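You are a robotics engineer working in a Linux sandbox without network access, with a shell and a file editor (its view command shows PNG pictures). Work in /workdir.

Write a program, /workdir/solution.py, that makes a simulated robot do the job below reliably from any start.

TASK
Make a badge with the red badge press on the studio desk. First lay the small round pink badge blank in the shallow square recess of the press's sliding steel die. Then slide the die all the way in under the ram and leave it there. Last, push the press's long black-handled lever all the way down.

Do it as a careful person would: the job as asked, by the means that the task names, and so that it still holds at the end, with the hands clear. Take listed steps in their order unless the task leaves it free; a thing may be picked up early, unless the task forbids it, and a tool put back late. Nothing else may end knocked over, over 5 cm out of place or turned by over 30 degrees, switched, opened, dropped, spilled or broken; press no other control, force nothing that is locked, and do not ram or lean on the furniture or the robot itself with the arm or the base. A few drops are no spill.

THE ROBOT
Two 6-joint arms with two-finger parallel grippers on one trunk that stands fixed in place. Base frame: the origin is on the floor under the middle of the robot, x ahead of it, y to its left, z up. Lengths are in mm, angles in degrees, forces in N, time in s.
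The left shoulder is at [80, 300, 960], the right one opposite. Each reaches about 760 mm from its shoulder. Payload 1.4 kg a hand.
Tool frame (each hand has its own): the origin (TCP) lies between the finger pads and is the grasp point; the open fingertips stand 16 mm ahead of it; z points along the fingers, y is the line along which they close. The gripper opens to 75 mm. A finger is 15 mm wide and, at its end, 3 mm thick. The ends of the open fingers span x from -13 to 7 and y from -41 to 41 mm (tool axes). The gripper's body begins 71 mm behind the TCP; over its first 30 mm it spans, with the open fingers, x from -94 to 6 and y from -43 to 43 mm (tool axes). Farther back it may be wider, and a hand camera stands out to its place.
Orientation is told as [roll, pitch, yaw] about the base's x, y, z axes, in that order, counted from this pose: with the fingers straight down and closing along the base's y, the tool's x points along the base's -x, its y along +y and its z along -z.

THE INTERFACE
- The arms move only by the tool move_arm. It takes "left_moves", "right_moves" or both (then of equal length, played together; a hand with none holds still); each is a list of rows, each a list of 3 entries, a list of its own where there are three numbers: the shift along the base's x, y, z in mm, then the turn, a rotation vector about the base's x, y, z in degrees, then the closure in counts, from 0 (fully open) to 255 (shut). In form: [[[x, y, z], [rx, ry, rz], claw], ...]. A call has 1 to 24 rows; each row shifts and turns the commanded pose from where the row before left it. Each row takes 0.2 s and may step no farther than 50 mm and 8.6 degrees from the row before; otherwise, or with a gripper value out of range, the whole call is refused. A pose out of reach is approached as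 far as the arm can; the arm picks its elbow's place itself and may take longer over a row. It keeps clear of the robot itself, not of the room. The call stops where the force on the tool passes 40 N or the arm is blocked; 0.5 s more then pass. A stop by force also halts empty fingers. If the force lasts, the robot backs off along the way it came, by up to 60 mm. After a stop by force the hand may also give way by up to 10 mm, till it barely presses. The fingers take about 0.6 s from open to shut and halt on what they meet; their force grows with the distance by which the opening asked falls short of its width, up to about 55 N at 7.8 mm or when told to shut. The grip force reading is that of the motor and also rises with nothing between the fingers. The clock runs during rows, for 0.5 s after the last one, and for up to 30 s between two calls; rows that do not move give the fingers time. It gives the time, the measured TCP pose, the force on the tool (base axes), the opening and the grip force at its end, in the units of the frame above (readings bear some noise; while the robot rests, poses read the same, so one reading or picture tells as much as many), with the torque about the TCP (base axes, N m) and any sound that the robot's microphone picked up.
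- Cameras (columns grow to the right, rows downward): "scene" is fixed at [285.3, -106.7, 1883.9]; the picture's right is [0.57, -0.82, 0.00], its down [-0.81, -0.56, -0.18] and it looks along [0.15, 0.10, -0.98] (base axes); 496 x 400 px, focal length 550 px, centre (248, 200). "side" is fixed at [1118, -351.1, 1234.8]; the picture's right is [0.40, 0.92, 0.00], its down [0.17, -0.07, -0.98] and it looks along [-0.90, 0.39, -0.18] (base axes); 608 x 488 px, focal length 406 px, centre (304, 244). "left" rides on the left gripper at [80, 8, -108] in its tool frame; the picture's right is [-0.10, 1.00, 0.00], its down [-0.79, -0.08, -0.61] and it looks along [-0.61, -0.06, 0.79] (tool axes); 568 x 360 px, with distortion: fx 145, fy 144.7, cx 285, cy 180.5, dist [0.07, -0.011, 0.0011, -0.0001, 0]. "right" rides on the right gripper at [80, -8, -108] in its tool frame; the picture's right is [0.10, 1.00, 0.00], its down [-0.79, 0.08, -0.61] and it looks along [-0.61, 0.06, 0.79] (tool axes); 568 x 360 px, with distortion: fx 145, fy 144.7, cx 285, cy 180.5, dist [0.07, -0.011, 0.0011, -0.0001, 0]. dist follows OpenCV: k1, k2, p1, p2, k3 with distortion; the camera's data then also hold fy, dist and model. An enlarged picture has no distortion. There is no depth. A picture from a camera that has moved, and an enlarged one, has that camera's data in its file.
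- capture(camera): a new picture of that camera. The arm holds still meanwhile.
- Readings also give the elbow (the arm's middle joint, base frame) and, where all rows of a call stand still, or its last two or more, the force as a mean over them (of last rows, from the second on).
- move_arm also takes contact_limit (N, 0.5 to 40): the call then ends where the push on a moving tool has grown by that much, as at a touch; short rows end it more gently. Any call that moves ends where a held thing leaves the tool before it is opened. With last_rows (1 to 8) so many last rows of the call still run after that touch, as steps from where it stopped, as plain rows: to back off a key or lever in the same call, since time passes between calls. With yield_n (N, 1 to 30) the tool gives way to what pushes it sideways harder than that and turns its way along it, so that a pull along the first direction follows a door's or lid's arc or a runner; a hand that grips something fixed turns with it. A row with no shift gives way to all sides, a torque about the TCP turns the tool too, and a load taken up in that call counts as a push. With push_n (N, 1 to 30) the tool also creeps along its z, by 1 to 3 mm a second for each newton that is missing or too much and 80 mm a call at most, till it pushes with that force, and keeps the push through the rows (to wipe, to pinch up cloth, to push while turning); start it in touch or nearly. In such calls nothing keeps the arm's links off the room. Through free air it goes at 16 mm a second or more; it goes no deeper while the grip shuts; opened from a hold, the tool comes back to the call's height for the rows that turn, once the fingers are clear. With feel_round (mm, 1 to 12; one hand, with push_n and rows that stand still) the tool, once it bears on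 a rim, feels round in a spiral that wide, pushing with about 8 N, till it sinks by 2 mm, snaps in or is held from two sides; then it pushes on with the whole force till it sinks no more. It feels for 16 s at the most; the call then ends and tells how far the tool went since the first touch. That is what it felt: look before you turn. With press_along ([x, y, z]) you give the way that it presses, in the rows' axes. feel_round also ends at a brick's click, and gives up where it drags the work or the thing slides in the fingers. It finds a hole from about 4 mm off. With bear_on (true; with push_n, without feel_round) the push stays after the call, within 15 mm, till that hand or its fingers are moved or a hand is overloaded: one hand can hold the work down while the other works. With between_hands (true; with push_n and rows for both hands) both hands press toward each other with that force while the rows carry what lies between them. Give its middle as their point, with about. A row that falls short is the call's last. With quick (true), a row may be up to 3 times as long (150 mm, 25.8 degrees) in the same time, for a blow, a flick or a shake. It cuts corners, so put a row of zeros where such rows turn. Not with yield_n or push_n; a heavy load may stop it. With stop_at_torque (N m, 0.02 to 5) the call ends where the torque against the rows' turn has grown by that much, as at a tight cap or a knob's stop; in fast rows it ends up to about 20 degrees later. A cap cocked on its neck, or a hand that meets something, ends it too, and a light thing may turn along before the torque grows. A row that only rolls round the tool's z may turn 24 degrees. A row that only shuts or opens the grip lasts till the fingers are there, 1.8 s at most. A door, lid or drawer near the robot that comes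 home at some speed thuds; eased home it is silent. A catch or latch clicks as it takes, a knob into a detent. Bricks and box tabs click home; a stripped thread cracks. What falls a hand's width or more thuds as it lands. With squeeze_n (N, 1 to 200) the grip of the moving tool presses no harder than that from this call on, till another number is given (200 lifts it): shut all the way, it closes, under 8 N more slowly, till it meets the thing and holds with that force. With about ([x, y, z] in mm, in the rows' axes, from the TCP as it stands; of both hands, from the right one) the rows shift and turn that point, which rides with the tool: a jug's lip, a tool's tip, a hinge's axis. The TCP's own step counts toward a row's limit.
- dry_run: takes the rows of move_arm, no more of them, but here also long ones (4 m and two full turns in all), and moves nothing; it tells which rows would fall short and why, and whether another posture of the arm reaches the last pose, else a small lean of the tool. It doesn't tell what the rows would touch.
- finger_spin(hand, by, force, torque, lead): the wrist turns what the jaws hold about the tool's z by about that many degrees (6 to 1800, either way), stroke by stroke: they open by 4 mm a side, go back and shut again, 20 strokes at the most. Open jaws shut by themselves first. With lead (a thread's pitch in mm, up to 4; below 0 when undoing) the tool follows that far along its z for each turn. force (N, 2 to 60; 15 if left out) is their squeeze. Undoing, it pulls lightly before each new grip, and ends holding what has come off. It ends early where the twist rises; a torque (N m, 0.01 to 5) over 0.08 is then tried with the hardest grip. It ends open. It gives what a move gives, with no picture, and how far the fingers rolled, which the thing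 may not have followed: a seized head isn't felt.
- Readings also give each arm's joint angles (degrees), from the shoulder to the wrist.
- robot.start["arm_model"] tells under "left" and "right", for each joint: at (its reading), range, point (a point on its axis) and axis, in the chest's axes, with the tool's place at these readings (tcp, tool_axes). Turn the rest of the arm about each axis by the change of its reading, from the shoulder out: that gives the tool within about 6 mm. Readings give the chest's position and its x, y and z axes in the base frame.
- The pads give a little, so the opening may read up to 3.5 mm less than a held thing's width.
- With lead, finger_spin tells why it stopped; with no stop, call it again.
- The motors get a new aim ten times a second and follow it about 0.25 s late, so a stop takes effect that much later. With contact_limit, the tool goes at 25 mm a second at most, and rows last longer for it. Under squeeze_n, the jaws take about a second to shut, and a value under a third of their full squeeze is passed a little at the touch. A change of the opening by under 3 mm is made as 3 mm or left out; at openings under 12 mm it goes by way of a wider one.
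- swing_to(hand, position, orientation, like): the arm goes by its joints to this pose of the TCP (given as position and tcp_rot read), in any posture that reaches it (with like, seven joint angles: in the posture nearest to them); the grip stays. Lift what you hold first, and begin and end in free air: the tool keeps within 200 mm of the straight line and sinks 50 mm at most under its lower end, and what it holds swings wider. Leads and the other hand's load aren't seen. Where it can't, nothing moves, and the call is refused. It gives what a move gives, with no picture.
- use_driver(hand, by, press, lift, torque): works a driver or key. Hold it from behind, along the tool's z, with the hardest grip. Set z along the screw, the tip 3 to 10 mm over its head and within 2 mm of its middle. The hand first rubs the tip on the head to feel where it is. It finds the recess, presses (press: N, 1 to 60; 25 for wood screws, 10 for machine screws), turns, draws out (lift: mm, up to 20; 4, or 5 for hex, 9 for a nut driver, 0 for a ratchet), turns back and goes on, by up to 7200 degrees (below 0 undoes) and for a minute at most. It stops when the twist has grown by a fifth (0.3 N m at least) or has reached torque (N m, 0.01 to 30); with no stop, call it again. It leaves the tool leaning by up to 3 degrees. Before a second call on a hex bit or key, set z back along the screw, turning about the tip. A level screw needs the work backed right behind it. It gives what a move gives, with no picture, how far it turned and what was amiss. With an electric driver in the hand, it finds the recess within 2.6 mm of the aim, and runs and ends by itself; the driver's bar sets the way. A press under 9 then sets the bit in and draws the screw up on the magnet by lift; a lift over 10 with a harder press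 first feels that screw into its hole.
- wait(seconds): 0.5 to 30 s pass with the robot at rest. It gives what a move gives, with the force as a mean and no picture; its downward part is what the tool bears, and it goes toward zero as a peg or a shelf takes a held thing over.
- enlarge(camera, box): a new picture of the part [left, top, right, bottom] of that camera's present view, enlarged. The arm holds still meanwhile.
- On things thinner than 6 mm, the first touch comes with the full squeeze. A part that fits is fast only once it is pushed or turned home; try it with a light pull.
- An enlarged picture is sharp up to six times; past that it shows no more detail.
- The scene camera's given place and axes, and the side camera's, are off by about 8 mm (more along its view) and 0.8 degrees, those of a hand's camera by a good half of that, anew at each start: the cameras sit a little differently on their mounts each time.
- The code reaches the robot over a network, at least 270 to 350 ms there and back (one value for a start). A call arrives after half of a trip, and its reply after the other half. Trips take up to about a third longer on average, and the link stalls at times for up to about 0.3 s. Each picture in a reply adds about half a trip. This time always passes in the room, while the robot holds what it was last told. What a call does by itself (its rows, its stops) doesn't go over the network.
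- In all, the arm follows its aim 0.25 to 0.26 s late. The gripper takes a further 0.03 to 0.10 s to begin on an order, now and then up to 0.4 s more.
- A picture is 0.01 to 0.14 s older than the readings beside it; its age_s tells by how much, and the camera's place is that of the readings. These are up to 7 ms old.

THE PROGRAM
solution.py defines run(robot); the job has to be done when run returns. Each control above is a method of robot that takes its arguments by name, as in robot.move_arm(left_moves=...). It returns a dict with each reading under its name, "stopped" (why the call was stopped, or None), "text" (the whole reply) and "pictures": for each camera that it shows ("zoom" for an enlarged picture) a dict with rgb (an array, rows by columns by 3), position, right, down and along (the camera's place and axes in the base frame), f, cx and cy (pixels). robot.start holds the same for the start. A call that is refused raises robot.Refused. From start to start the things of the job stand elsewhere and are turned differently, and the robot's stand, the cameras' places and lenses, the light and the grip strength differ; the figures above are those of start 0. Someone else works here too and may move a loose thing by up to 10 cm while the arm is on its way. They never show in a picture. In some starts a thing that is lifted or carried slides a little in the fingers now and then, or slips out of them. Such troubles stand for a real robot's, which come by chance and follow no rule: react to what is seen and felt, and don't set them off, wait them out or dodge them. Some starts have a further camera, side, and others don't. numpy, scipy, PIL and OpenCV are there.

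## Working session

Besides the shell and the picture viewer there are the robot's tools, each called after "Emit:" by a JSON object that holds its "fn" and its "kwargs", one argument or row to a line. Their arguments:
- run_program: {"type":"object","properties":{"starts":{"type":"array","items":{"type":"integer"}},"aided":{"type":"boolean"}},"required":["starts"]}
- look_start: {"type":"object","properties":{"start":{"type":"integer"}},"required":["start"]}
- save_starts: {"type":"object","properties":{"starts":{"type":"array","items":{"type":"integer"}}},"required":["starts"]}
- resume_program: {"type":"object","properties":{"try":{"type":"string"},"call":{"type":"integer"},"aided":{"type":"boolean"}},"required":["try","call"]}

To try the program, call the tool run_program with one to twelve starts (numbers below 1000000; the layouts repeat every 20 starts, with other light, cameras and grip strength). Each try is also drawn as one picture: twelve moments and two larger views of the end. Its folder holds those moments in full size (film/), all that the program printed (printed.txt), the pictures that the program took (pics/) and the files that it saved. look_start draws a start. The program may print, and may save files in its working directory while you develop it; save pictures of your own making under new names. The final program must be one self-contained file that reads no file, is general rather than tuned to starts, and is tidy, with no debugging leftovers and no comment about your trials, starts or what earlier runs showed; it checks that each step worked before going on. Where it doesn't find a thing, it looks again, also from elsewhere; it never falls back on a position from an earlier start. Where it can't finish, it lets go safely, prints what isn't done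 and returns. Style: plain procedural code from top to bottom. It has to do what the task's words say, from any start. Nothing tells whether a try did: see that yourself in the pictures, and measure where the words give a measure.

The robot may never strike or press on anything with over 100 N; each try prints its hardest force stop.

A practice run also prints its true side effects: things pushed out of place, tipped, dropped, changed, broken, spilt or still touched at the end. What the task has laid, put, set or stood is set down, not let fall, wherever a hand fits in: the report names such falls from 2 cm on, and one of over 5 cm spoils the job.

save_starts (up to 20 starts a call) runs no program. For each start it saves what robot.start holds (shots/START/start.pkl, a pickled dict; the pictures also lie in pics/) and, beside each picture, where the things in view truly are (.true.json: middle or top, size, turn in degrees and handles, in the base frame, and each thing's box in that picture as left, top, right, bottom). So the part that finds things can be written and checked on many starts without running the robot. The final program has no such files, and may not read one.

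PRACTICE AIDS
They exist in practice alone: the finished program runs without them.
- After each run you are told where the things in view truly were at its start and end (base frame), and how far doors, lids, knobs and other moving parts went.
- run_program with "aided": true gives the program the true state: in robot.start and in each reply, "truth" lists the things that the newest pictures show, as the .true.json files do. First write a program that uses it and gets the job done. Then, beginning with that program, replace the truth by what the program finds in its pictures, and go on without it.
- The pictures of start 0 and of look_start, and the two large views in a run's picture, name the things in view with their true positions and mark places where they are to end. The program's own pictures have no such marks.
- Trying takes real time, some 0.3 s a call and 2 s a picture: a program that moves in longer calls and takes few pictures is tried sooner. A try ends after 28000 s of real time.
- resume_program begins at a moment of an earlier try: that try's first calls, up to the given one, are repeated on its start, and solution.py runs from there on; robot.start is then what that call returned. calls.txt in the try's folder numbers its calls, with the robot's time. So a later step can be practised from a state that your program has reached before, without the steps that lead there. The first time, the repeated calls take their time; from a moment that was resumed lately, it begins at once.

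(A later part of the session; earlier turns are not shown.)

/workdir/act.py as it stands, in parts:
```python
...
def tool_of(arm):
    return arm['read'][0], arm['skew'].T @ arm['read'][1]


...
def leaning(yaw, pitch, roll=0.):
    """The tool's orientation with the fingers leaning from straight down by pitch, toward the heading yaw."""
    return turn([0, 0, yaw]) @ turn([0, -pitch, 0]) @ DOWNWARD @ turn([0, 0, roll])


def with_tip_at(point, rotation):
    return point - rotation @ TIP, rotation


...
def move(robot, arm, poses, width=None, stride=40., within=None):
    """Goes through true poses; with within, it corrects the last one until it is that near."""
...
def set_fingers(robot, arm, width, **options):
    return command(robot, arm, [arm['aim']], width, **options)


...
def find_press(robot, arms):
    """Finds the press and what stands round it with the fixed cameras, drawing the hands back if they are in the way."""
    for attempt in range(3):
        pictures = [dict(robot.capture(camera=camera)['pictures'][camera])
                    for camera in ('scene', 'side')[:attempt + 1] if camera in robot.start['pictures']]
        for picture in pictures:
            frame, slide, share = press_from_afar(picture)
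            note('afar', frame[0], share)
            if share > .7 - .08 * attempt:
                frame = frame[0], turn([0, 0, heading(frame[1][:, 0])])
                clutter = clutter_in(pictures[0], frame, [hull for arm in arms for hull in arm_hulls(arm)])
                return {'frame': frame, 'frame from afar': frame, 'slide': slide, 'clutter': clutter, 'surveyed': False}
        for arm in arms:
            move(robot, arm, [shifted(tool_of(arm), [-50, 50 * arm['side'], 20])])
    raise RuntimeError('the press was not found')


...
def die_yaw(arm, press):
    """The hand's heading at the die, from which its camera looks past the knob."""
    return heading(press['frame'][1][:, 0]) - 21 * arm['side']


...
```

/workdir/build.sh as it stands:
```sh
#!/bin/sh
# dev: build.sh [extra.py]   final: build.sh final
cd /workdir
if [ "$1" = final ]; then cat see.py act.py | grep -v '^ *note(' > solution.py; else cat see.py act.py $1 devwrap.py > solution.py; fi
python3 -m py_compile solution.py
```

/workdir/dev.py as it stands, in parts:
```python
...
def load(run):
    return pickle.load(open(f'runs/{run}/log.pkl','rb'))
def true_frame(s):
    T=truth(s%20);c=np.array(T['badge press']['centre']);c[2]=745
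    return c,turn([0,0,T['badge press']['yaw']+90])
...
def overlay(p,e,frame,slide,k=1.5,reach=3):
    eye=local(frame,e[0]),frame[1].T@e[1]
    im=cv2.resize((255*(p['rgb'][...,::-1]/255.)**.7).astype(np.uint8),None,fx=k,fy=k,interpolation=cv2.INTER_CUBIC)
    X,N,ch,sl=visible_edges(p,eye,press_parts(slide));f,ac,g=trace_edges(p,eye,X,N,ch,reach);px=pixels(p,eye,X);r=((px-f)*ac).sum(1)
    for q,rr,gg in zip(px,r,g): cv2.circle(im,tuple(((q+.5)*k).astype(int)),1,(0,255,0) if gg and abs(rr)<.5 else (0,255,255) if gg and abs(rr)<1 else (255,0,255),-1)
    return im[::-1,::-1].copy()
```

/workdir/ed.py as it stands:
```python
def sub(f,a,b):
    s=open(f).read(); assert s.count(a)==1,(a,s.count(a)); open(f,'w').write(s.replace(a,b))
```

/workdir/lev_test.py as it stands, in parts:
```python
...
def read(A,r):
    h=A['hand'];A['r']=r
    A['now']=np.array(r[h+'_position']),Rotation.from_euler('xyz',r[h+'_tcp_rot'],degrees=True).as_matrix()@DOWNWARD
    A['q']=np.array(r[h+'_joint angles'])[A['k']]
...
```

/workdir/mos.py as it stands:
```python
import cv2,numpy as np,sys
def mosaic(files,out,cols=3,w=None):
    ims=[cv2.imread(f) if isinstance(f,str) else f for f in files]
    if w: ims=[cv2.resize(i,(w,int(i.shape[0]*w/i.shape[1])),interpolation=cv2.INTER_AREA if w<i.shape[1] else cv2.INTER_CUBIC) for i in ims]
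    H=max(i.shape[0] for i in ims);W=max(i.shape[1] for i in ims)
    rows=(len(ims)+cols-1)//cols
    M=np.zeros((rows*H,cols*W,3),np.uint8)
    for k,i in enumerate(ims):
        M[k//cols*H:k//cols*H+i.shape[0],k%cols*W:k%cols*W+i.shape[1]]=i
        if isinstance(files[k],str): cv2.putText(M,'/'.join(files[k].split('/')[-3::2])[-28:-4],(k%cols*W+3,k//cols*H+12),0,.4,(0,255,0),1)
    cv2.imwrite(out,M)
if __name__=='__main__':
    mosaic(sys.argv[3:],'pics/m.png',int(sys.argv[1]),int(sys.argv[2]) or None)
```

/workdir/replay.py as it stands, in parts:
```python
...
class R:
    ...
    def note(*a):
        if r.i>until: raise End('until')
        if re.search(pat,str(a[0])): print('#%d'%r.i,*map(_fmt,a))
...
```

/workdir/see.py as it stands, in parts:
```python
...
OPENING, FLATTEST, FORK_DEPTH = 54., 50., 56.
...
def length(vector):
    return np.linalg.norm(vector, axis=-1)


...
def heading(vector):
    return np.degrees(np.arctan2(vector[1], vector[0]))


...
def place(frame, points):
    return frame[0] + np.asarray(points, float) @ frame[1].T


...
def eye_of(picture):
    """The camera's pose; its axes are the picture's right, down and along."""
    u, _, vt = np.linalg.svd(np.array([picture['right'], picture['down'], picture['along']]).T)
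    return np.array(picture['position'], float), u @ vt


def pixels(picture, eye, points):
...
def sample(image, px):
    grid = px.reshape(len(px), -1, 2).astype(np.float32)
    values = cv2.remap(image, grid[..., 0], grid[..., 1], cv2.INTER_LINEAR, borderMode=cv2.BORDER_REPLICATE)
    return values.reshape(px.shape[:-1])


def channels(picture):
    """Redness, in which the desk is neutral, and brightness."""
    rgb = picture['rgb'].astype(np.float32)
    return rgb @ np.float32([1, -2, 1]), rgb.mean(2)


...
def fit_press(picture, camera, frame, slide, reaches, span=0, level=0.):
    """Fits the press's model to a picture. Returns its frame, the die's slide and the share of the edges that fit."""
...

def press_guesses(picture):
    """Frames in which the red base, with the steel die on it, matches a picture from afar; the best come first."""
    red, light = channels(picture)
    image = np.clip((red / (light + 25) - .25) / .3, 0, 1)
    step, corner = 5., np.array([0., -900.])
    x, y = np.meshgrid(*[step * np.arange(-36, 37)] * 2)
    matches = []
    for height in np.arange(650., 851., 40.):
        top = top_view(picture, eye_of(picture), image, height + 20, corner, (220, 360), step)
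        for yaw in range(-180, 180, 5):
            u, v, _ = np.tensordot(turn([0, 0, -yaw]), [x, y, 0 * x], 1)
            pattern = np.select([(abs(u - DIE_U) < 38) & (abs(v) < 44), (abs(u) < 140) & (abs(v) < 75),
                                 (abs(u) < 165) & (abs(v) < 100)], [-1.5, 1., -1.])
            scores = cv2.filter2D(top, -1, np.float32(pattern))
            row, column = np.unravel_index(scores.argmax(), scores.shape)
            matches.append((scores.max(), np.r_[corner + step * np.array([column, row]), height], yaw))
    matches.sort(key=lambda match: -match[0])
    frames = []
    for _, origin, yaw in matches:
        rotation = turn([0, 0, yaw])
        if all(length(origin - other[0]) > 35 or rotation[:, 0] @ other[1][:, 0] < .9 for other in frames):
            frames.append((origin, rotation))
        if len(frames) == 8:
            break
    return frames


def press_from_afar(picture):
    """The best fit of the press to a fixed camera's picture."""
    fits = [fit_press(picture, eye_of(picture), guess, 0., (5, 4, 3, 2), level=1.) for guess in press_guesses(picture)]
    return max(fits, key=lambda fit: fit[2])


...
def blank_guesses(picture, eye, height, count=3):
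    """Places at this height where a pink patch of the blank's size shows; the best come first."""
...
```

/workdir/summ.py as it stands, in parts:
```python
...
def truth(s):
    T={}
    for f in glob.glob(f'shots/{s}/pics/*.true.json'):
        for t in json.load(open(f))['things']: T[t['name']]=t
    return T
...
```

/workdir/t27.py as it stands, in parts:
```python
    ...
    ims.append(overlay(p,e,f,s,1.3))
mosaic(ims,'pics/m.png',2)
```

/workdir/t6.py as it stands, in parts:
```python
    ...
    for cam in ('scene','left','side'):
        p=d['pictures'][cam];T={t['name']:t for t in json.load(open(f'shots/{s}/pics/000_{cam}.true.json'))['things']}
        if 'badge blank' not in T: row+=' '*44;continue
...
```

Emit:
{"fn": "save_starts", "kwargs": {
  "starts": [121,200,201,202,203,204,205,206,207,208,209,210,211,212,213,214,215,216,217,218]
}}

```text
shots/121: start.pkl, pics/000_scene.true.json, pics/000_right.true.json, pics/000_left.true.json, pics/000_side.true.json
shots/200: start.pkl, pics/000_scene.true.json, pics/000_right.true.json, pics/000_left.true.json, pics/000_side.true.json
shots/201: start.pkl, pics/000_scene.true.json, pics/000_right.true.json, pics/000_left.true.json, pics/000_side.true.json
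shots/202: start.pkl, pics/000_scene.true.json, pics/000_right.true.json, pics/000_left.true.json, pics/000_side.true.json
shots/203: start.pkl, pics/000_scene.true.json, pics/000_right.true.json, pics/000_left.true.json, pics/000_side.true.json
shots/204: start.pkl, pics/000_scene.true.json, pics/000_right.true.json, pics/000_left.true.json, pics/000_side.true.json
shots/205: start.pkl, pics/000_scene.true.json, pics/000_right.true.json, pics/000_left.true.json, pics/000_side.true.json
shots/206: start.pkl, pics/000_scene.true.json, pics/000_right.true.json, pics/000_left.true.json, pics/000_side.true.json
shots/207: start.pkl, pics/000_scene.true.json, pics/000_right.true.json, pics/000_left.true.json, pics/000_side.true.json
shots/208: start.pkl, pics/000_scene.true.json, pics/000_right.true.json, pics/000_left.true.json, pics/000_side.true.json
shots/209: start.pkl, pics/000_scene.true.json, pics/000_right.true.json, pics/000_left.true.json, pics/000_side.true.json
shots/210: start.pkl, pics/000_scene.true.json, pics/000_right.true.json, pics/000_left.true.json, pics/000_side.true.json
shots/211: start.pkl, pics/000_scene.true.json, pics/000_right.true.json, pics/000_left.true.json, pics/000_side.true.json
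shots/212: start.pkl, pics/000_scene.true.json, pics/000_right.true.json, pics/000_left.true.json, pics/000_side.true.json
shots/213: start.pkl, pics/000_scene.true.json, pics/000_right.true.json, pics/000_left.true.json, pics/000_side.true.json
shots/214: start.pkl, pics/000_scene.true.json, pics/000_right.true.json, pics/000_left.true.json, pics/000_side.true.json
shots/215: start.pkl, pics/000_scene.true.json, pics/000_right.true.json, pics/000_left.true.json, pics/000_side.true.json
shots/216: start.pkl, pics/000_scene.true.json, pics/000_right.true.json, pics/000_left.true.json, pics/000_side.true.json
shots/217: start.pkl, pics/000_scene.true.json, pics/000_right.true.json, pics/000_left.true.json, pics/000_side.true.json
shots/218: start.pkl, pics/000_scene.true.json, pics/000_right.true.json, pics/000_left.true.json, pics/000_side.true.json
```

Emit:
{"fn": "save_starts", "kwargs": {
  "starts": [219,220,221,222,223,224,225,226,227,228,229,230,231,232,233,234,235,236,237,238]
}}

```text
shots/219: start.pkl, pics/000_scene.true.json, pics/000_right.true.json, pics/000_left.true.json, pics/000_side.true.json
shots/220: start.pkl, pics/000_scene.true.json, pics/000_right.true.json, pics/000_left.true.json, pics/000_side.true.json
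shots/221: start.pkl, pics/000_scene.true.json, pics/000_right.true.json, pics/000_left.true.json, pics/000_side.true.json
shots/222: start.pkl, pics/000_scene.true.json, pics/000_right.true.json, pics/000_left.true.json, pics/000_side.true.json
shots/223: start.pkl, pics/000_scene.true.json, pics/000_right.true.json, pics/000_left.true.json, pics/000_side.true.json
shots/224: start.pkl, pics/000_scene.true.json, pics/000_right.true.json, pics/000_left.true.json, pics/000_side.true.json
shots/225: start.pkl, pics/000_scene.true.json, pics/000_right.true.json, pics/000_left.true.json, pics/000_side.true.json
shots/226: start.pkl, pics/000_scene.true.json, pics/000_right.true.json, pics/000_left.true.json, pics/000_side.true.json
shots/227: start.pkl, pics/000_scene.true.json, pics/000_right.true.json, pics/000_left.true.json, pics/000_side.true.json
shots/228: start.pkl, pics/000_scene.true.json, pics/000_right.true.json, pics/000_left.true.json, pics/000_side.true.json
shots/229: start.pkl, pics/000_scene.true.json, pics/000_right.true.json, pics/000_left.true.json, pics/000_side.true.json
shots/230: start.pkl, pics/000_scene.true.json, pics/000_right.true.json, pics/000_left.true.json, pics/000_side.true.json
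shots/231: start.pkl, pics/000_scene.true.json, pics/000_right.true.json, pics/000_left.true.json, pics/000_side.true.json
shots/232: start.pkl, pics/000_scene.true.json, pics/000_right.true.json, pics/000_left.true.json, pics/000_side.true.json
shots/233: start.pkl, pics/000_scene.true.json, pics/000_right.true.json, pics/000_left.true.json, pics/000_side.true.json
shots/234: start.pkl, pics/000_scene.true.json, pics/000_right.true.json, pics/000_left.true.json, pics/000_side.true.json
shots/235: start.pkl, pics/000_scene.true.json, pics/000_right.true.json, pics/000_left.true.json, pics/000_side.true.json
shots/236: start.pkl, pics/000_scene.true.json, pics/000_right.true.json, pics/000_left.true.json, pics/000_side.true.json
shots/237: start.pkl, pics/000_scene.true.json, pics/000_right.true.json, pics/000_left.true.json, pics/000_side.true.json
shots/238: start.pkl, pics/000_scene.true.json, pics/000_right.true.json, pics/000_left.true.json, pics/000_side.true.json
```

Emit:
{"fn": "save_starts", "kwargs": {
  "starts": [239,240,241,242,243,244,245,246,247,248,249,250,251,252,253,254,255,256,257,258]
}}

```text
shots/239: start.pkl, pics/000_scene.true.json, pics/000_right.true.json, pics/000_left.true.json, pics/000_side.true.json
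shots/240: start.pkl, pics/000_scene.true.json, pics/000_right.true.json, pics/000_left.true.json, pics/000_side.true.json
shots/241: start.pkl, pics/000_scene.true.json, pics/000_right.true.json, pics/000_left.true.json, pics/000_side.true.json
shots/242: start.pkl, pics/000_scene.true.json, pics/000_right.true.json, pics/000_left.true.json, pics/000_side.true.json
shots/243: start.pkl, pics/000_scene.true.json, pics/000_right.true.json, pics/000_left.true.json, pics/000_side.true.json
shots/244: start.pkl, pics/000_scene.true.json, pics/000_right.true.json, pics/000_left.true.json, pics/000_side.true.json
shots/245: start.pkl, pics/000_scene.true.json, pics/000_right.true.json, pics/000_left.true.json, pics/000_side.true.json
shots/246: start.pkl, pics/000_scene.true.json, pics/000_right.true.json, pics/000_left.true.json, pics/000_side.true.json
shots/247: start.pkl, pics/000_scene.true.json, pics/000_right.true.json, pics/000_left.true.json, pics/000_side.true.json
shots/248: start.pkl, pics/000_scene.true.json, pics/000_right.true.json, pics/000_left.true.json, pics/000_side.true.json
shots/249: start.pkl, pics/000_scene.true.json, pics/000_right.true.json, pics/000_left.true.json, pics/000_side.true.json
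shots/250: start.pkl, pics/000_scene.true.json, pics/000_right.true.json, pics/000_left.true.json, pics/000_side.true.json
shots/251: start.pkl, pics/000_scene.true.json, pics/000_right.true.json, pics/000_left.true.json, pics/000_side.true.json
shots/252: start.pkl, pics/000_scene.true.json, pics/000_right.true.json, pics/000_left.true.json, pics/000_side.true.json
shots/253: start.pkl, pics/000_scene.true.json, pics/000_right.true.json, pics/000_left.true.json, pics/000_side.true.json
shots/254: start.pkl, pics/000_scene.true.json, pics/000_right.true.json, pics/000_left.true.json, pics/000_side.true.json
shots/255: start.pkl, pics/000_scene.true.json, pics/000_right.true.json, pics/000_left.true.json, pics/000_side.true.json
shots/256: start.pkl, pics/000_scene.true.json, pics/000_right.true.json, pics/000_left.true.json, pics/000_side.true.json
shots/257: start.pkl, pics/000_scene.true.json, pics/000_right.true.json, pics/000_left.true.json, pics/000_side.true.json
shots/258: start.pkl, pics/000_scene.true.json, pics/000_right.true.json, pics/000_left.true.json, pics/000_side.true.json
```

Emit:
{"fn": "save_starts", "kwargs": {
  "starts": [259,260,261,262,263,264,265,266,267,268,269,270,271,272,273,274,275,276,277,278]
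}}

```text
shots/259: start.pkl, pics/000_scene.true.json, pics/000_right.true.json, pics/000_left.true.json, pics/000_side.true.json
shots/260: start.pkl, pics/000_scene.true.json, pics/000_right.true.json, pics/000_left.true.json, pics/000_side.true.json
shots/261: start.pkl, pics/000_scene.true.json, pics/000_right.true.json, pics/000_left.true.json, pics/000_side.true.json
shots/262: start.pkl, pics/000_scene.true.json, pics/000_right.true.json, pics/000_left.true.json, pics/000_side.true.json
shots/263: start.pkl, pics/000_scene.true.json, pics/000_right.true.json, pics/000_left.true.json, pics/000_side.true.json
shots/264: start.pkl, pics/000_scene.true.json, pics/000_right.true.json, pics/000_left.true.json, pics/000_side.true.json
shots/265: start.pkl, pics/000_scene.true.json, pics/000_right.true.json, pics/000_left.true.json, pics/000_side.true.json
shots/266: start.pkl, pics/000_scene.true.json, pics/000_right.true.json, pics/000_left.true.json, pics/000_side.true.json
shots/267: start.pkl, pics/000_scene.true.json, pics/000_right.true.json, pics/000_left.true.json, pics/000_side.true.json
shots/268: start.pkl, pics/000_scene.true.json, pics/000_right.true.json, pics/000_left.true.json, pics/000_side.true.json
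shots/269: start.pkl, pics/000_scene.true.json, pics/000_right.true.json, pics/000_left.true.json, pics/000_side.true.json
shots/270: start.pkl, pics/000_scene.true.json, pics/000_right.true.json, pics/000_left.true.json, pics/000_side.true.json
shots/271: start.pkl, pics/000_scene.true.json, pics/000_right.true.json, pics/000_left.true.json, pics/000_side.true.json
shots/272: start.pkl, pics/000_scene.true.json, pics/000_right.true.json, pics/000_left.true.json, pics/000_side.true.json
shots/273: start.pkl, pics/000_scene.true.json, pics/000_right.true.json, pics/000_left.true.json, pics/000_side.true.json
shots/274: start.pkl, pics/000_scene.true.json, pics/000_right.true.json, pics/000_left.true.json, pics/000_side.true.json
shots/275: start.pkl, pics/000_scene.true.json, pics/000_right.true.json, pics/000_left.true.json, pics/000_side.true.json
shots/276: start.pkl, pics/000_scene.true.json, pics/000_right.true.json, pics/000_left.true.json, pics/000_side.true.json
shots/277: start.pkl, pics/000_scene.true.json, pics/000_right.true.json, pics/000_left.true.json, pics/000_side.true.json
shots/278: start.pkl, pics/000_scene.true.json, pics/000_right.true.json, pics/000_left.true.json, pics/000_side.true.json
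```

```bash
cd /workdir && cat summ.py | head -20; cat > t32.py <<'EOF'
import json,os
os.environ['OMP_NUM_THREADS']='1'
exec(open('dev.py').read())
from multiprocessing import Pool
cv2.setNumThreads(1)
def one(s):
    S=pickle.load(open(f'shots/{s}/start.pkl','rb')); p=dict(S['pictures']['scene']); tf=true_frame(s)
    t=time.time(); f,sl,sh=press_from_afar(p); t=time.time()-t
    e=eye_of(p); red,light=channels(p); n=red/(light+25)
    b=sample(n,pixels(p,e,place(tf,[[u,v,16] for u in range(-120,70,10) for v in(-60,60)])))
    w=sample(n,pixels(p,e,place(tf,[[u,v,0] for u in range(-120,70,10) for v in(-105,105)])))
    G=press_guesses(p); rank=[i for i,g in enumerate(G) if length(g[0]-tf[0])<45 and g[1][:,0]@tf[1][:,0]>.98]
    return s,sh,length(f[0]-tf[0]),np.median(b),np.median(w),rank,t
if __name__=='__main__':
    ss=[int(a) for a in sys.argv[1:]] or sorted(int(d) for d in os.listdir('shots'))
    R=Pool(2).map(one,ss)
    for r in sorted(R,key=lambda r:r[1])[:22]: print('%d share %.2f err %.0f base %.2f wood %.2f rank %s t %.1f'%r)
    print('worst err',sorted([round(r[2]) for r in R])[-10:]); print('base',np.sort([r[3] for r in R])[[0,1,2,3,4,5,10,-1]] if len(R)>10 else '', 'wood',np.sort([r[4] for r in R])[[0,-3,-2,-1]])
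EOF
time python3 t32.py
```

```text
import pickle,json,sys,glob,os
import numpy as np
def truth(s):
    T={}
    for f in glob.glob(f'shots/{s}/pics/*.true.json'):
        for t in json.load(open(f))['things']: T[t['name']]=t
    return T
if __name__=='__main__':
  for s in sorted(int(x) for x in os.listdir('shots')):
    d=pickle.load(open(f'shots/{s}/start.pkl','rb'))
    T=truth(s)
    p=T['badge press'];b=T['badge blank'];c=T['badge press die cup'];die=T['badge press die'];l=T['badge press lever']
    print(s,list(d['pictures']),'chest',d['chest position'],'L',d['left_position'],'R',d['right_position'])
    print('   press',p['centre'],p['size'],p['yaw'],'blank',b['centre'],b['size'],'cup',c['top'],c['size'])
    print('   die',die['centre'],die['handles'],die['now'],die['shut_open'],'lever',l['handles'],l['pivot'],l['shut_open'])
    print('   scene',d['pictures']['scene']['position'],d['pictures']['scene']['f'],d['pictures']['scene']['rgb'].shape,d['pictures']['left']['f'],d['pictures']['left']['rgb'].shape, [k for k in T if not k.startswith('badge')])
251 share 0.20 err 45 base 0.26 wood 0.03 rank [4] t 2.6
204 share 0.22 err 30 base 0.29 wood -0.01 rank [4] t 2.9
121 share 0.22 err 164 base 0.41 wood 0.03 rank [] t 2.9
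271 share 0.22 err 140 base 0.26 wood 0.02 rank [2, 7] t 2.6
237 share 0.29 err 394 base 0.21 wood -0.03 rank [] t 2.6
222 share 0.74 err 12 base 0.26 wood 0.01 rank [2, 3] t 2.9
208 share 0.75 err 22 base 0.48 wood 0.03 rank [1, 3] t 2.5
2 share 0.80 err 12 base 0.40 wood 0.05 rank [0, 3] t 2.8
8 share 0.81 err 18 base 0.52 wood 0.05 rank [1, 2] t 2.7
242 share 0.81 err 26 base 0.17 wood -0.00 rank [2, 3] t 2.4
262 share 0.82 err 44 base 0.20 wood 0.00 rank [4] t 2.4
202 share 0.85 err 19 base 0.45 wood 0.06 rank [0, 1] t 2.8
7 share 0.87 err 20 base 0.54 wood 0.02 rank [0, 1] t 2.9
268 share 0.87 err 14 base 0.25 wood 0.05 rank [0, 1] t 2.1
212 share 0.87 err 28 base 0.48 wood 0.07 rank [1, 2] t 2.8
206 share 0.90 err 1 base 0.44 wood 0.07 rank [0, 1] t 2.9
209 share 0.90 err 17 base 0.48 wood 0.02 rank [0, 2] t 2.7
14 share 0.90 err 7 base 0.40 wood 0.09 rank [0, 1] t 2.8
11 share 0.91 err 37 base 0.05 wood 0.05 rank [0, 1] t 2.8
3 share 0.91 err 13 base 0.41 wood 0.03 rank [0, 1] t 2.8
263 share 0.91 err 9 base 0.47 wood 0.04 rank [0, 1] t 2.3
233 share 0.91 err 9 base 0.53 wood 0.14 rank [0, 1] t 2.5
worst err [30, 36, 37, 37, 39, 44, 45, 140, 164, 394]
base [0.01 0.05 0.06 0.07 0.07 0.09 0.2  0.59] wood [-0.03  0.12  0.14  0.23]
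real	3m51.441s
user	7m17.555s
sys	0m3.466s
```

```bash
cd /workdir && cat > t33.py <<'EOF'
exec(open('dev.py').read())
ims=[]
for s in map(int,sys.argv[1:]):
    S=pickle.load(open(f'shots/{s}/start.pkl','rb')); p=dict(S['pictures']['scene']); tf=true_frame(s); e=eye_of(p)
    c=pixels(p,e,place(tf,[0,0,30])); 
    red,light=channels(p); n=red/(light+25)
    for im in (p['rgb'][...,::-1].copy(), cv2.cvtColor(np.uint8(np.clip((n+.1)*330,0,255)),cv2.COLOR_GRAY2BGR)):
        im=cv2.resize(cv2.getRectSubPix(im,(220,200),tuple(map(float,c))),None,fx=1.4,fy=1.4); cv2.putText(im,str(s),(3,14),0,.5,(0,255,0),1); ims.append(im)
mosaic(ims,'pics/m.png',6)
EOF
python3 t33.py 251 204 121 271 237 222 208 242 11
```

```text
(no output)
```

View /workdir/pics/m.png

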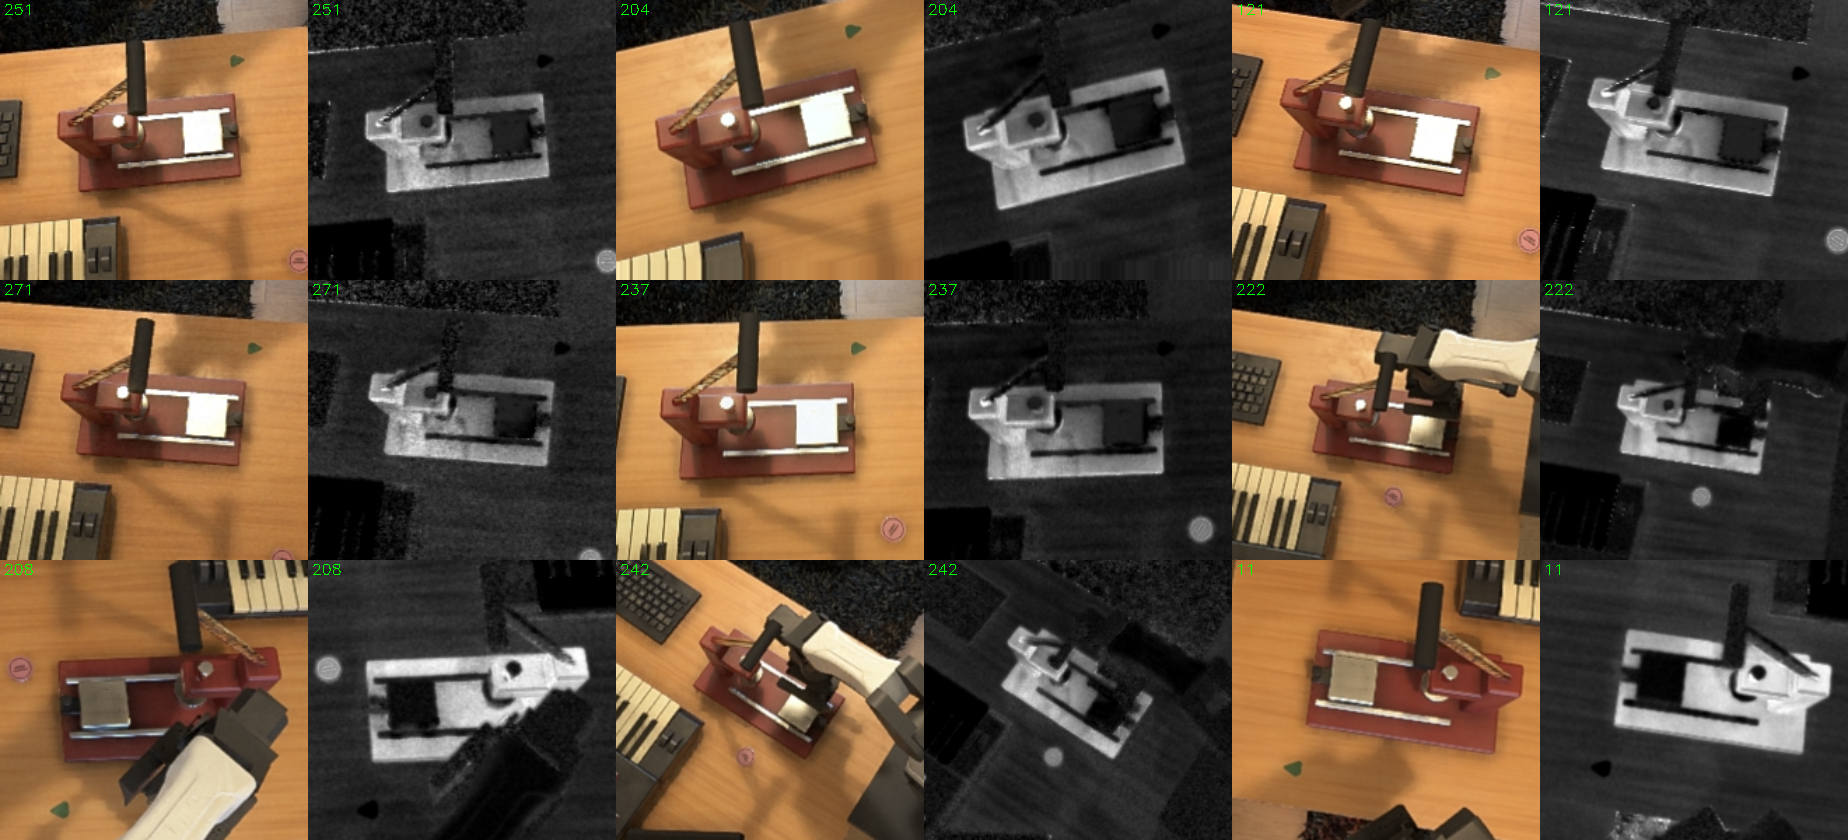

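```bash
cd /workdir && cat > t34.py <<'EOF'
exec(open('dev.py').read())
ims=[]
for s in map(int,sys.argv[1:]):
    S=pickle.load(open(f'shots/{s}/start.pkl','rb')); p=dict(S['pictures']['scene']); tf=true_frame(s); e=eye_of(p)
    f,sl,sh=fit_press(p,e,tf,0.,(5,4,3,2),level=1.)
    f2,sl2,sh2=fit_press(p,e,tf,0.,(10,7,5,4,3,2),level=1.)
    print(s,sh,sl,f[0]-tf[0],'|',sh2,sl2,f2[0]-tf[0],[ (np.round(g[0]-tf[0]).tolist(),round(heading(g[1][:,0]))) for g in press_guesses(p)][:3])
    im=overlay(p,e,f,sl,k=2.5,reach=2)[::-1,::-1].copy(); c=pixels(p,e,place(tf,[0,0,30]))*2.5
    ims.append(cv2.getRectSubPix(im,(500,400),tuple(map(float,c))))
mosaic(ims,'pics/m.png',3)
EOF
python3 t34.py 251 204 121 271 237 222
```

```text
251 0.9429824561403509 0.874944008449425 [-5.05  1.47 -3.99] | 0.9429824561403509 0.8745201566031099 [-5.05  1.48 -3.98] [([31.0, -51.0, -95.0], -45), ([26.0, -36.0, -55.0], -45), ([41.0, -126.0, -95.0], 60)]
204 0.9059080962800875 1.3559581323290584 [-11.07  -2.39  -7.29] | 0.9080962800875274 1.3562695863251157 [-11.07  -2.38  -7.29] [([21.0, -50.0, -95.0], -45), ([16.0, -35.0, -55.0], -45), ([81.0, -90.0, -95.0], 140)]
121 0.9364035087719298 1.5681058178600198 [ -6.59 -16.33 -23.21] | 0.9364035087719298 1.5678126807598118 [ -6.59 -16.33 -23.21] [([32.0, -61.0, -55.0], -45), ([42.0, -81.0, -95.0], -45), ([32.0, -46.0, -15.0], -45)]
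271 0.9140969162995595 2.591417335757119 [-15.42  -1.28  -3.69] | 0.9096916299559471 2.5929004448665736 [-15.42  -1.27  -3.68] [([26.0, -56.0, -95.0], -45), ([21.0, -46.0, -55.0], -45), ([16.0, -31.0, -15.0], -45)]
237 0.9558498896247241 1.3642709174539105 [11.19  8.11 13.76] | 0.9580573951434879 1.3629547942723441 [11.19  8.12 13.77] [([51.0, -51.0, -95.0], -45), ([51.0, -41.0, -55.0], -45), ([121.0, -121.0, -95.0], 135)]
222 0.734375 0.462584672576986 [-5.66  7.42  6.29] | 0.7366071428571429 0.4686083321184097 [-5.67  7.43  6.36] [([45.0, 0.0, -95.0], 0), ([35.0, 5.0, -55.0], 0), ([5.0, 15.0, -15.0], 5)]
```

View /workdir/pics/m.png

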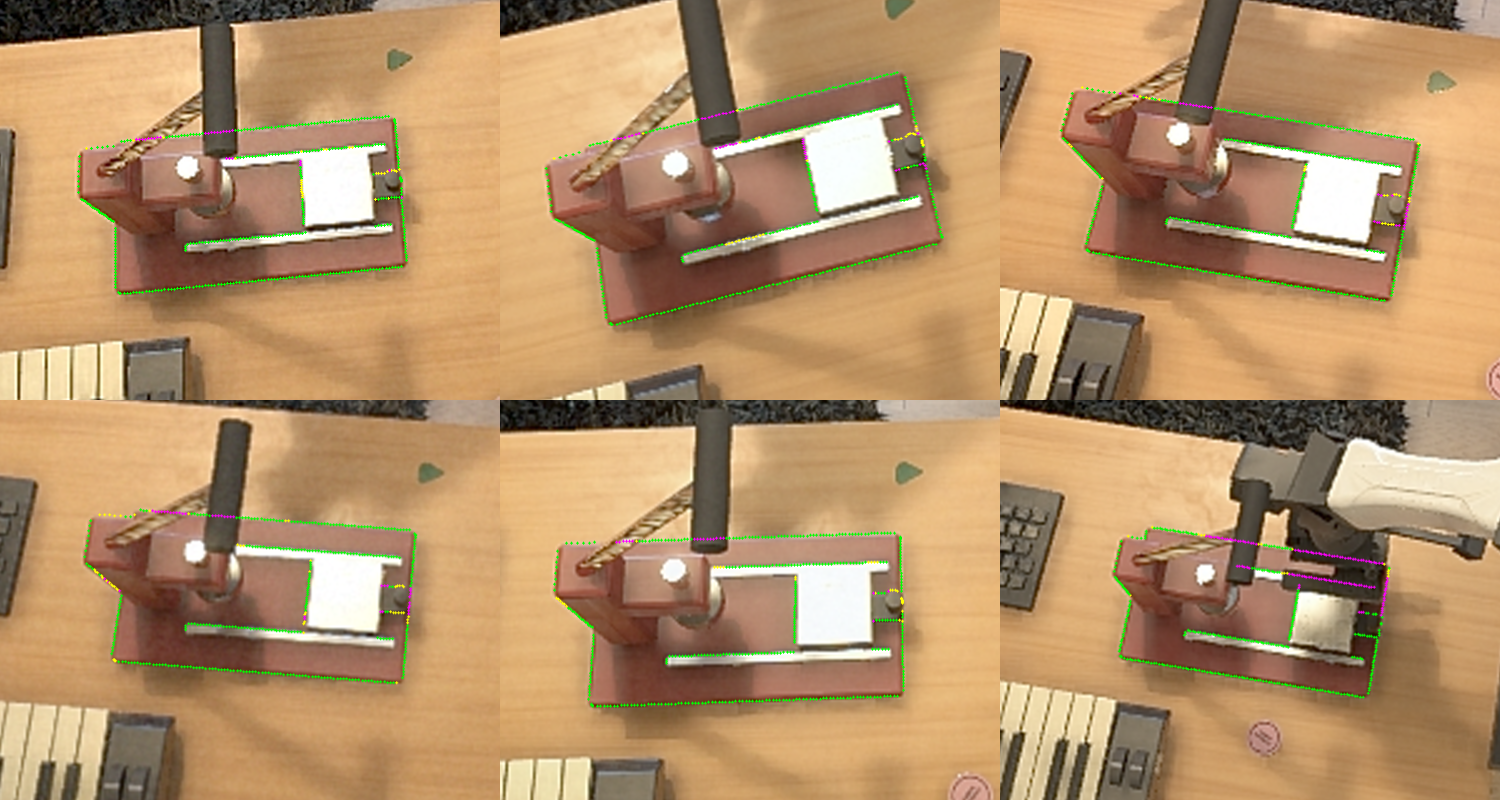

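```bash
cd /workdir && cat > t35.py <<'EOF'
import json,os
os.environ['OMP_NUM_THREADS']='1'
exec(open('dev.py').read())
from multiprocessing import Pool
cv2.setNumThreads(1)
src=open('see.py').read(); src=src[src.index('def press_guesses'):src.index('def press_from_afar')]
V=[(.25,.3),(.15,.15),(.1,.15),(.08,.1)]
F=[]
for a,b in V:
    g=dict(globals()); exec(src.replace('- .25) / .3,',f'- {a}) / {b},'),g); F.append(g['press_guesses'])
def one(s):
    S=pickle.load(open(f'shots/{s}/start.pkl','rb')); p=dict(S['pictures']['scene']); tf=true_frame(s); e=eye_of(p)
    pts=[[u,v,16] for u in(-140,140) for v in(-75,75)]
    tp=pixels(p,e,place(tf,pts)); out=[]
    for f in F:
        G=f(p); d=[]
        for g in G:
            q=pixels(p,e,place(g,pts)); d.append(length(q-tp).mean())
        out.append((min(d),int(np.argmin(d)),d[0]))
    return s,out
if __name__=='__main__':
    ss=sorted(int(d) for d in os.listdir('shots'))
    R=Pool(2).map(one,ss)
    for k,v in enumerate(V):
        w=sorted(R,key=lambda r:-r[1][k][0])[:8]
        print(v,'median',np.median([r[1][k][0] for r in R]).round(1),'first',np.percentile([r[1][k][2] for r in R],[50,90,100]),[(r[0],round(r[1][k][0],1),r[1][k][1]) for r in w])
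EOF
time python3 t35.py
```

```text
(0.25, 0.3) median 5.2 first [ 5.84 11.93 25.53] [(237, np.float64(20.6), 3), (121, np.float64(19.4), 3), (205, np.float64(17.0), 0), (217, np.float64(14.6), 2), (251, np.float64(14.2), 4), (11, np.float64(13.3), 5), (204, np.float64(13.1), 4), (238, np.float64(10.7), 0)]
(0.15, 0.15) median 4.7 first [ 5.69 10.08 17.42] [(205, np.float64(16.6), 1), (217, np.float64(14.1), 1), (262, np.float64(13.3), 2), (11, np.float64(11.3), 5), (245, np.float64(10.5), 0), (238, np.float64(9.8), 5), (266, np.float64(9.5), 3), (232, np.float64(9.4), 5)]
(0.1, 0.15) median 4.6 first [ 5.66  9.71 18.86] [(205, np.float64(17.0), 1), (217, np.float64(14.7), 2), (262, np.float64(13.3), 1), (11, np.float64(11.3), 5), (245, np.float64(10.5), 0), (238, np.float64(9.8), 5), (266, np.float64(9.5), 3), (232, np.float64(9.4), 5)]
(0.08, 0.1) median 5.1 first [  5.7   10.09 257.53] [(205, np.float64(17.0), 2), (217, np.float64(14.7), 2), (262, np.float64(13.0), 1), (11, np.float64(12.9), 4), (233, np.float64(10.6), 7), (245, np.float64(10.5), 1), (232, np.float64(10.3), 3), (238, np.float64(9.8), 5)]
real	5m43.636s
user	10m48.279s
sys	0m5.239s
```

```bash
cd /workdir && python3 - <<'EOF'
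from ed import sub
sub('see.py','def press_guesses(picture):','def press_guesses(picture, palest):')
sub('see.py','image = np.clip((red / (light + 25) - .25) / .3, 0, 1)','image = np.clip((red / (light + 25) - palest) / palest, 0, 1)')
sub('see.py','''def press_from_afar(picture):
    """The best fit of the press to a fixed camera's picture."""
    fits = [fit_press(picture, eye_of(picture), guess, 0., (5, 4, 3, 2), level=1.) for guess in press_guesses(picture)]
''','''def press_from_afar(picture, palest):
    """The best fit of the press to a fixed camera's picture, in which its red is no paler than this."""
    fits = [fit_press(picture, eye_of(picture), guess, 0., (8, 5, 4, 3, 2), level=1.)
            for guess in press_guesses(picture, palest)]
''')
sub('act.py','''    for attempt in range(3):
        pictures = [dict(''','''    for attempt, palest in enumerate((.14, .24, .09)):
        pictures = [dict(''')
sub('act.py','press_from_afar(picture)','press_from_afar(picture, palest)')
sub('t32.py','press_from_afar(p)','press_from_afar(p,.14)')
sub('t32.py','G=press_guesses(p); rank=[i for i,g in enumerate(G) if length(g[0]-tf[0])<45 and g[1][:,0]@tf[1][:,0]>.98]','rank=round(heading(f[1][:,0])-heading(tf[1][:,0]),1)')
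EOF
time python3 t32.py
```

```text
222 share 0.74 err 11 base 0.26 wood 0.01 rank 0.3 t 2.7
208 share 0.75 err 22 base 0.48 wood 0.03 rank -0.1 t 2.5
2 share 0.80 err 12 base 0.40 wood 0.05 rank 0.1 t 2.5
8 share 0.81 err 19 base 0.52 wood 0.05 rank 0.1 t 2.9
242 share 0.81 err 26 base 0.17 wood -0.00 rank 0.3 t 2.6
262 share 0.84 err 44 base 0.20 wood 0.00 rank 0.4 t 2.8
202 share 0.85 err 19 base 0.45 wood 0.06 rank 0.4 t 2.6
7 share 0.87 err 20 base 0.54 wood 0.02 rank 0.2 t 2.7
268 share 0.87 err 14 base 0.25 wood 0.05 rank -0.3 t 2.6
212 share 0.87 err 28 base 0.48 wood 0.07 rank -0.5 t 2.6
209 share 0.90 err 17 base 0.48 wood 0.02 rank -0.1 t 2.4
206 share 0.90 err 1 base 0.44 wood 0.07 rank 0.7 t 2.8
14 share 0.90 err 7 base 0.40 wood 0.09 rank 0.7 t 2.8
6 share 0.90 err 15 base 0.55 wood 0.07 rank -0.0 t 2.9
11 share 0.91 err 37 base 0.05 wood 0.05 rank 0.4 t 2.6
3 share 0.91 err 13 base 0.41 wood 0.03 rank 0.0 t 2.6
204 share 0.91 err 13 base 0.29 wood -0.01 rank -0.3 t 2.6
271 share 0.91 err 16 base 0.26 wood 0.02 rank -0.6 t 2.5
258 share 0.91 err 29 base 0.36 wood 0.09 rank 0.1 t 2.6
263 share 0.91 err 9 base 0.47 wood 0.04 rank 0.1 t 2.6
233 share 0.91 err 9 base 0.53 wood 0.14 rank 0.2 t 2.7
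228 share 0.91 err 10 base 0.52 wood 0.12 rank -0.7 t 2.6
worst err [29, 29, 30, 30, 30, 36, 37, 37, 39, 44]
base [0.01 0.05 0.06 0.07 0.07 0.09 0.2  0.59] wood [-0.03  0.12  0.14  0.23]
real	2m15.695s
user	4m19.295s
sys	0m3.315s
```

```bash
cd /workdir && cat > t36.py <<'EOF'
import json,os
exec(open('dev.py').read())
rows=[];ims=[]
for s in sorted(int(d) for d in os.listdir('shots')):
    S=pickle.load(open(f'shots/{s}/start.pkl','rb')); b=np.array(truth(s)['badge blank']['centre'],float)
    r=[s]
    for cam in('scene','side','left'):
        if cam not in S['pictures']: r.append('-'); continue
        p=dict(S['pictures'][cam]); e=eye_of(p)
        vis=any(t['name']=='badge blank' for t in json.load(open(f'shots/{s}/pics/000_{cam}.true.json'))['things'])
        G=blank_guesses(p,e,749.)
        k=[i for i,g in enumerate(G) if length(g-b)<(45 if cam!='side' else 70)]
        r.append(('%d/%d'%(k[0],len(G)) if k else 'MISS' if vis else 'hid'))
        if cam=='scene' and (not k):
            c=pixels(p,e,b); im=cv2.resize(cv2.getRectSubPix(p['rgb'][...,::-1].copy(),(70,70),tuple(map(float,c))),None,fx=3,fy=3); cv2.putText(im,str(s),(3,14),0,.5,(0,255,0),1); ims.append(im)
    rows.append(r)
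from collections import Counter
for k in(1,2,3): print(Counter(r[k] for r in rows))
print([r for r in rows if not r[1][0].isdigit()])
if ims: mosaic(ims,'pics/m.png',8)
EOF
python3 t36.py
```

```text
Counter({'0/3': 100})
Counter({'0/3': 86, 'MISS': 9, '2/3': 4, '1/3': 1})
Counter({'0/3': 60, 'MISS': 38, '1/3': 2})
[]
```

```bash
cd /workdir && cat > x_drop.py <<'EOF'

_carry, _dropped = carry_to_die, []
def carry_to_die(robot, arm, press):
    if _dropped: return _carry(robot, arm, press)
    _dropped.append(1)
    k = int(abs(robot.start['pictures']['scene']['position'][0]) * 10) % 6
    spot = [[-110, 88, 42], [-100, 70, 56], [-95, 52, 56], [-90, 30, 57], [-84, 6, 50], [-115, 100, 34]][k]
    note('DROP at', spot)
    frame, tool = press['frame'], tool_of(arm)
    way = [[-125, 115, 26]] + ([[-110, 88, 42], [-100, 70, 56]] if spot[1] < 70 else []) + [spot]
    rotation = leaning(die_yaw(arm, press), np.degrees(np.arccos(-tool[1][2, 2]))) if spot[1] < 40 else tool[1]
    move(robot, arm, [with_tip_at(place(frame, s), tool[1] if s is not spot else rotation) for s in way], stride=20., within=3.)
    set_fingers(robot, arm, OPENING)
    return False
EOF
./build.sh x_drop.py; python3 - <<'EOF'
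import pickle,os
from collections import defaultdict
D=defaultdict(list)
for s in range(200,279):
    S=pickle.load(open(f'shots/{s}/start.pkl','rb')); D[int(abs(S['pictures']['scene']['position'][0])*10)%6].append(s)
print(dict(D))
EOF
```

```text
{4: [200, 201, 203, 207, 217, 231, 232, 243, 248, 255, 258, 264], 3: [202, 212, 223, 226, 227, 235, 238, 250, 252, 254, 260, 269, 275, 278], 1: [204, 208, 218, 219, 229, 239, 246, 253, 266, 268, 276], 0: [205, 210, 221, 224, 228, 233, 236, 237, 245, 259, 263, 265, 267, 272, 273], 5: [206, 213, 214, 215, 216, 234, 240, 247, 249, 261, 262, 274, 277], 2: [209, 211, 220, 222, 225, 230, 241, 242, 244, 251, 256, 257, 270, 271]}
```

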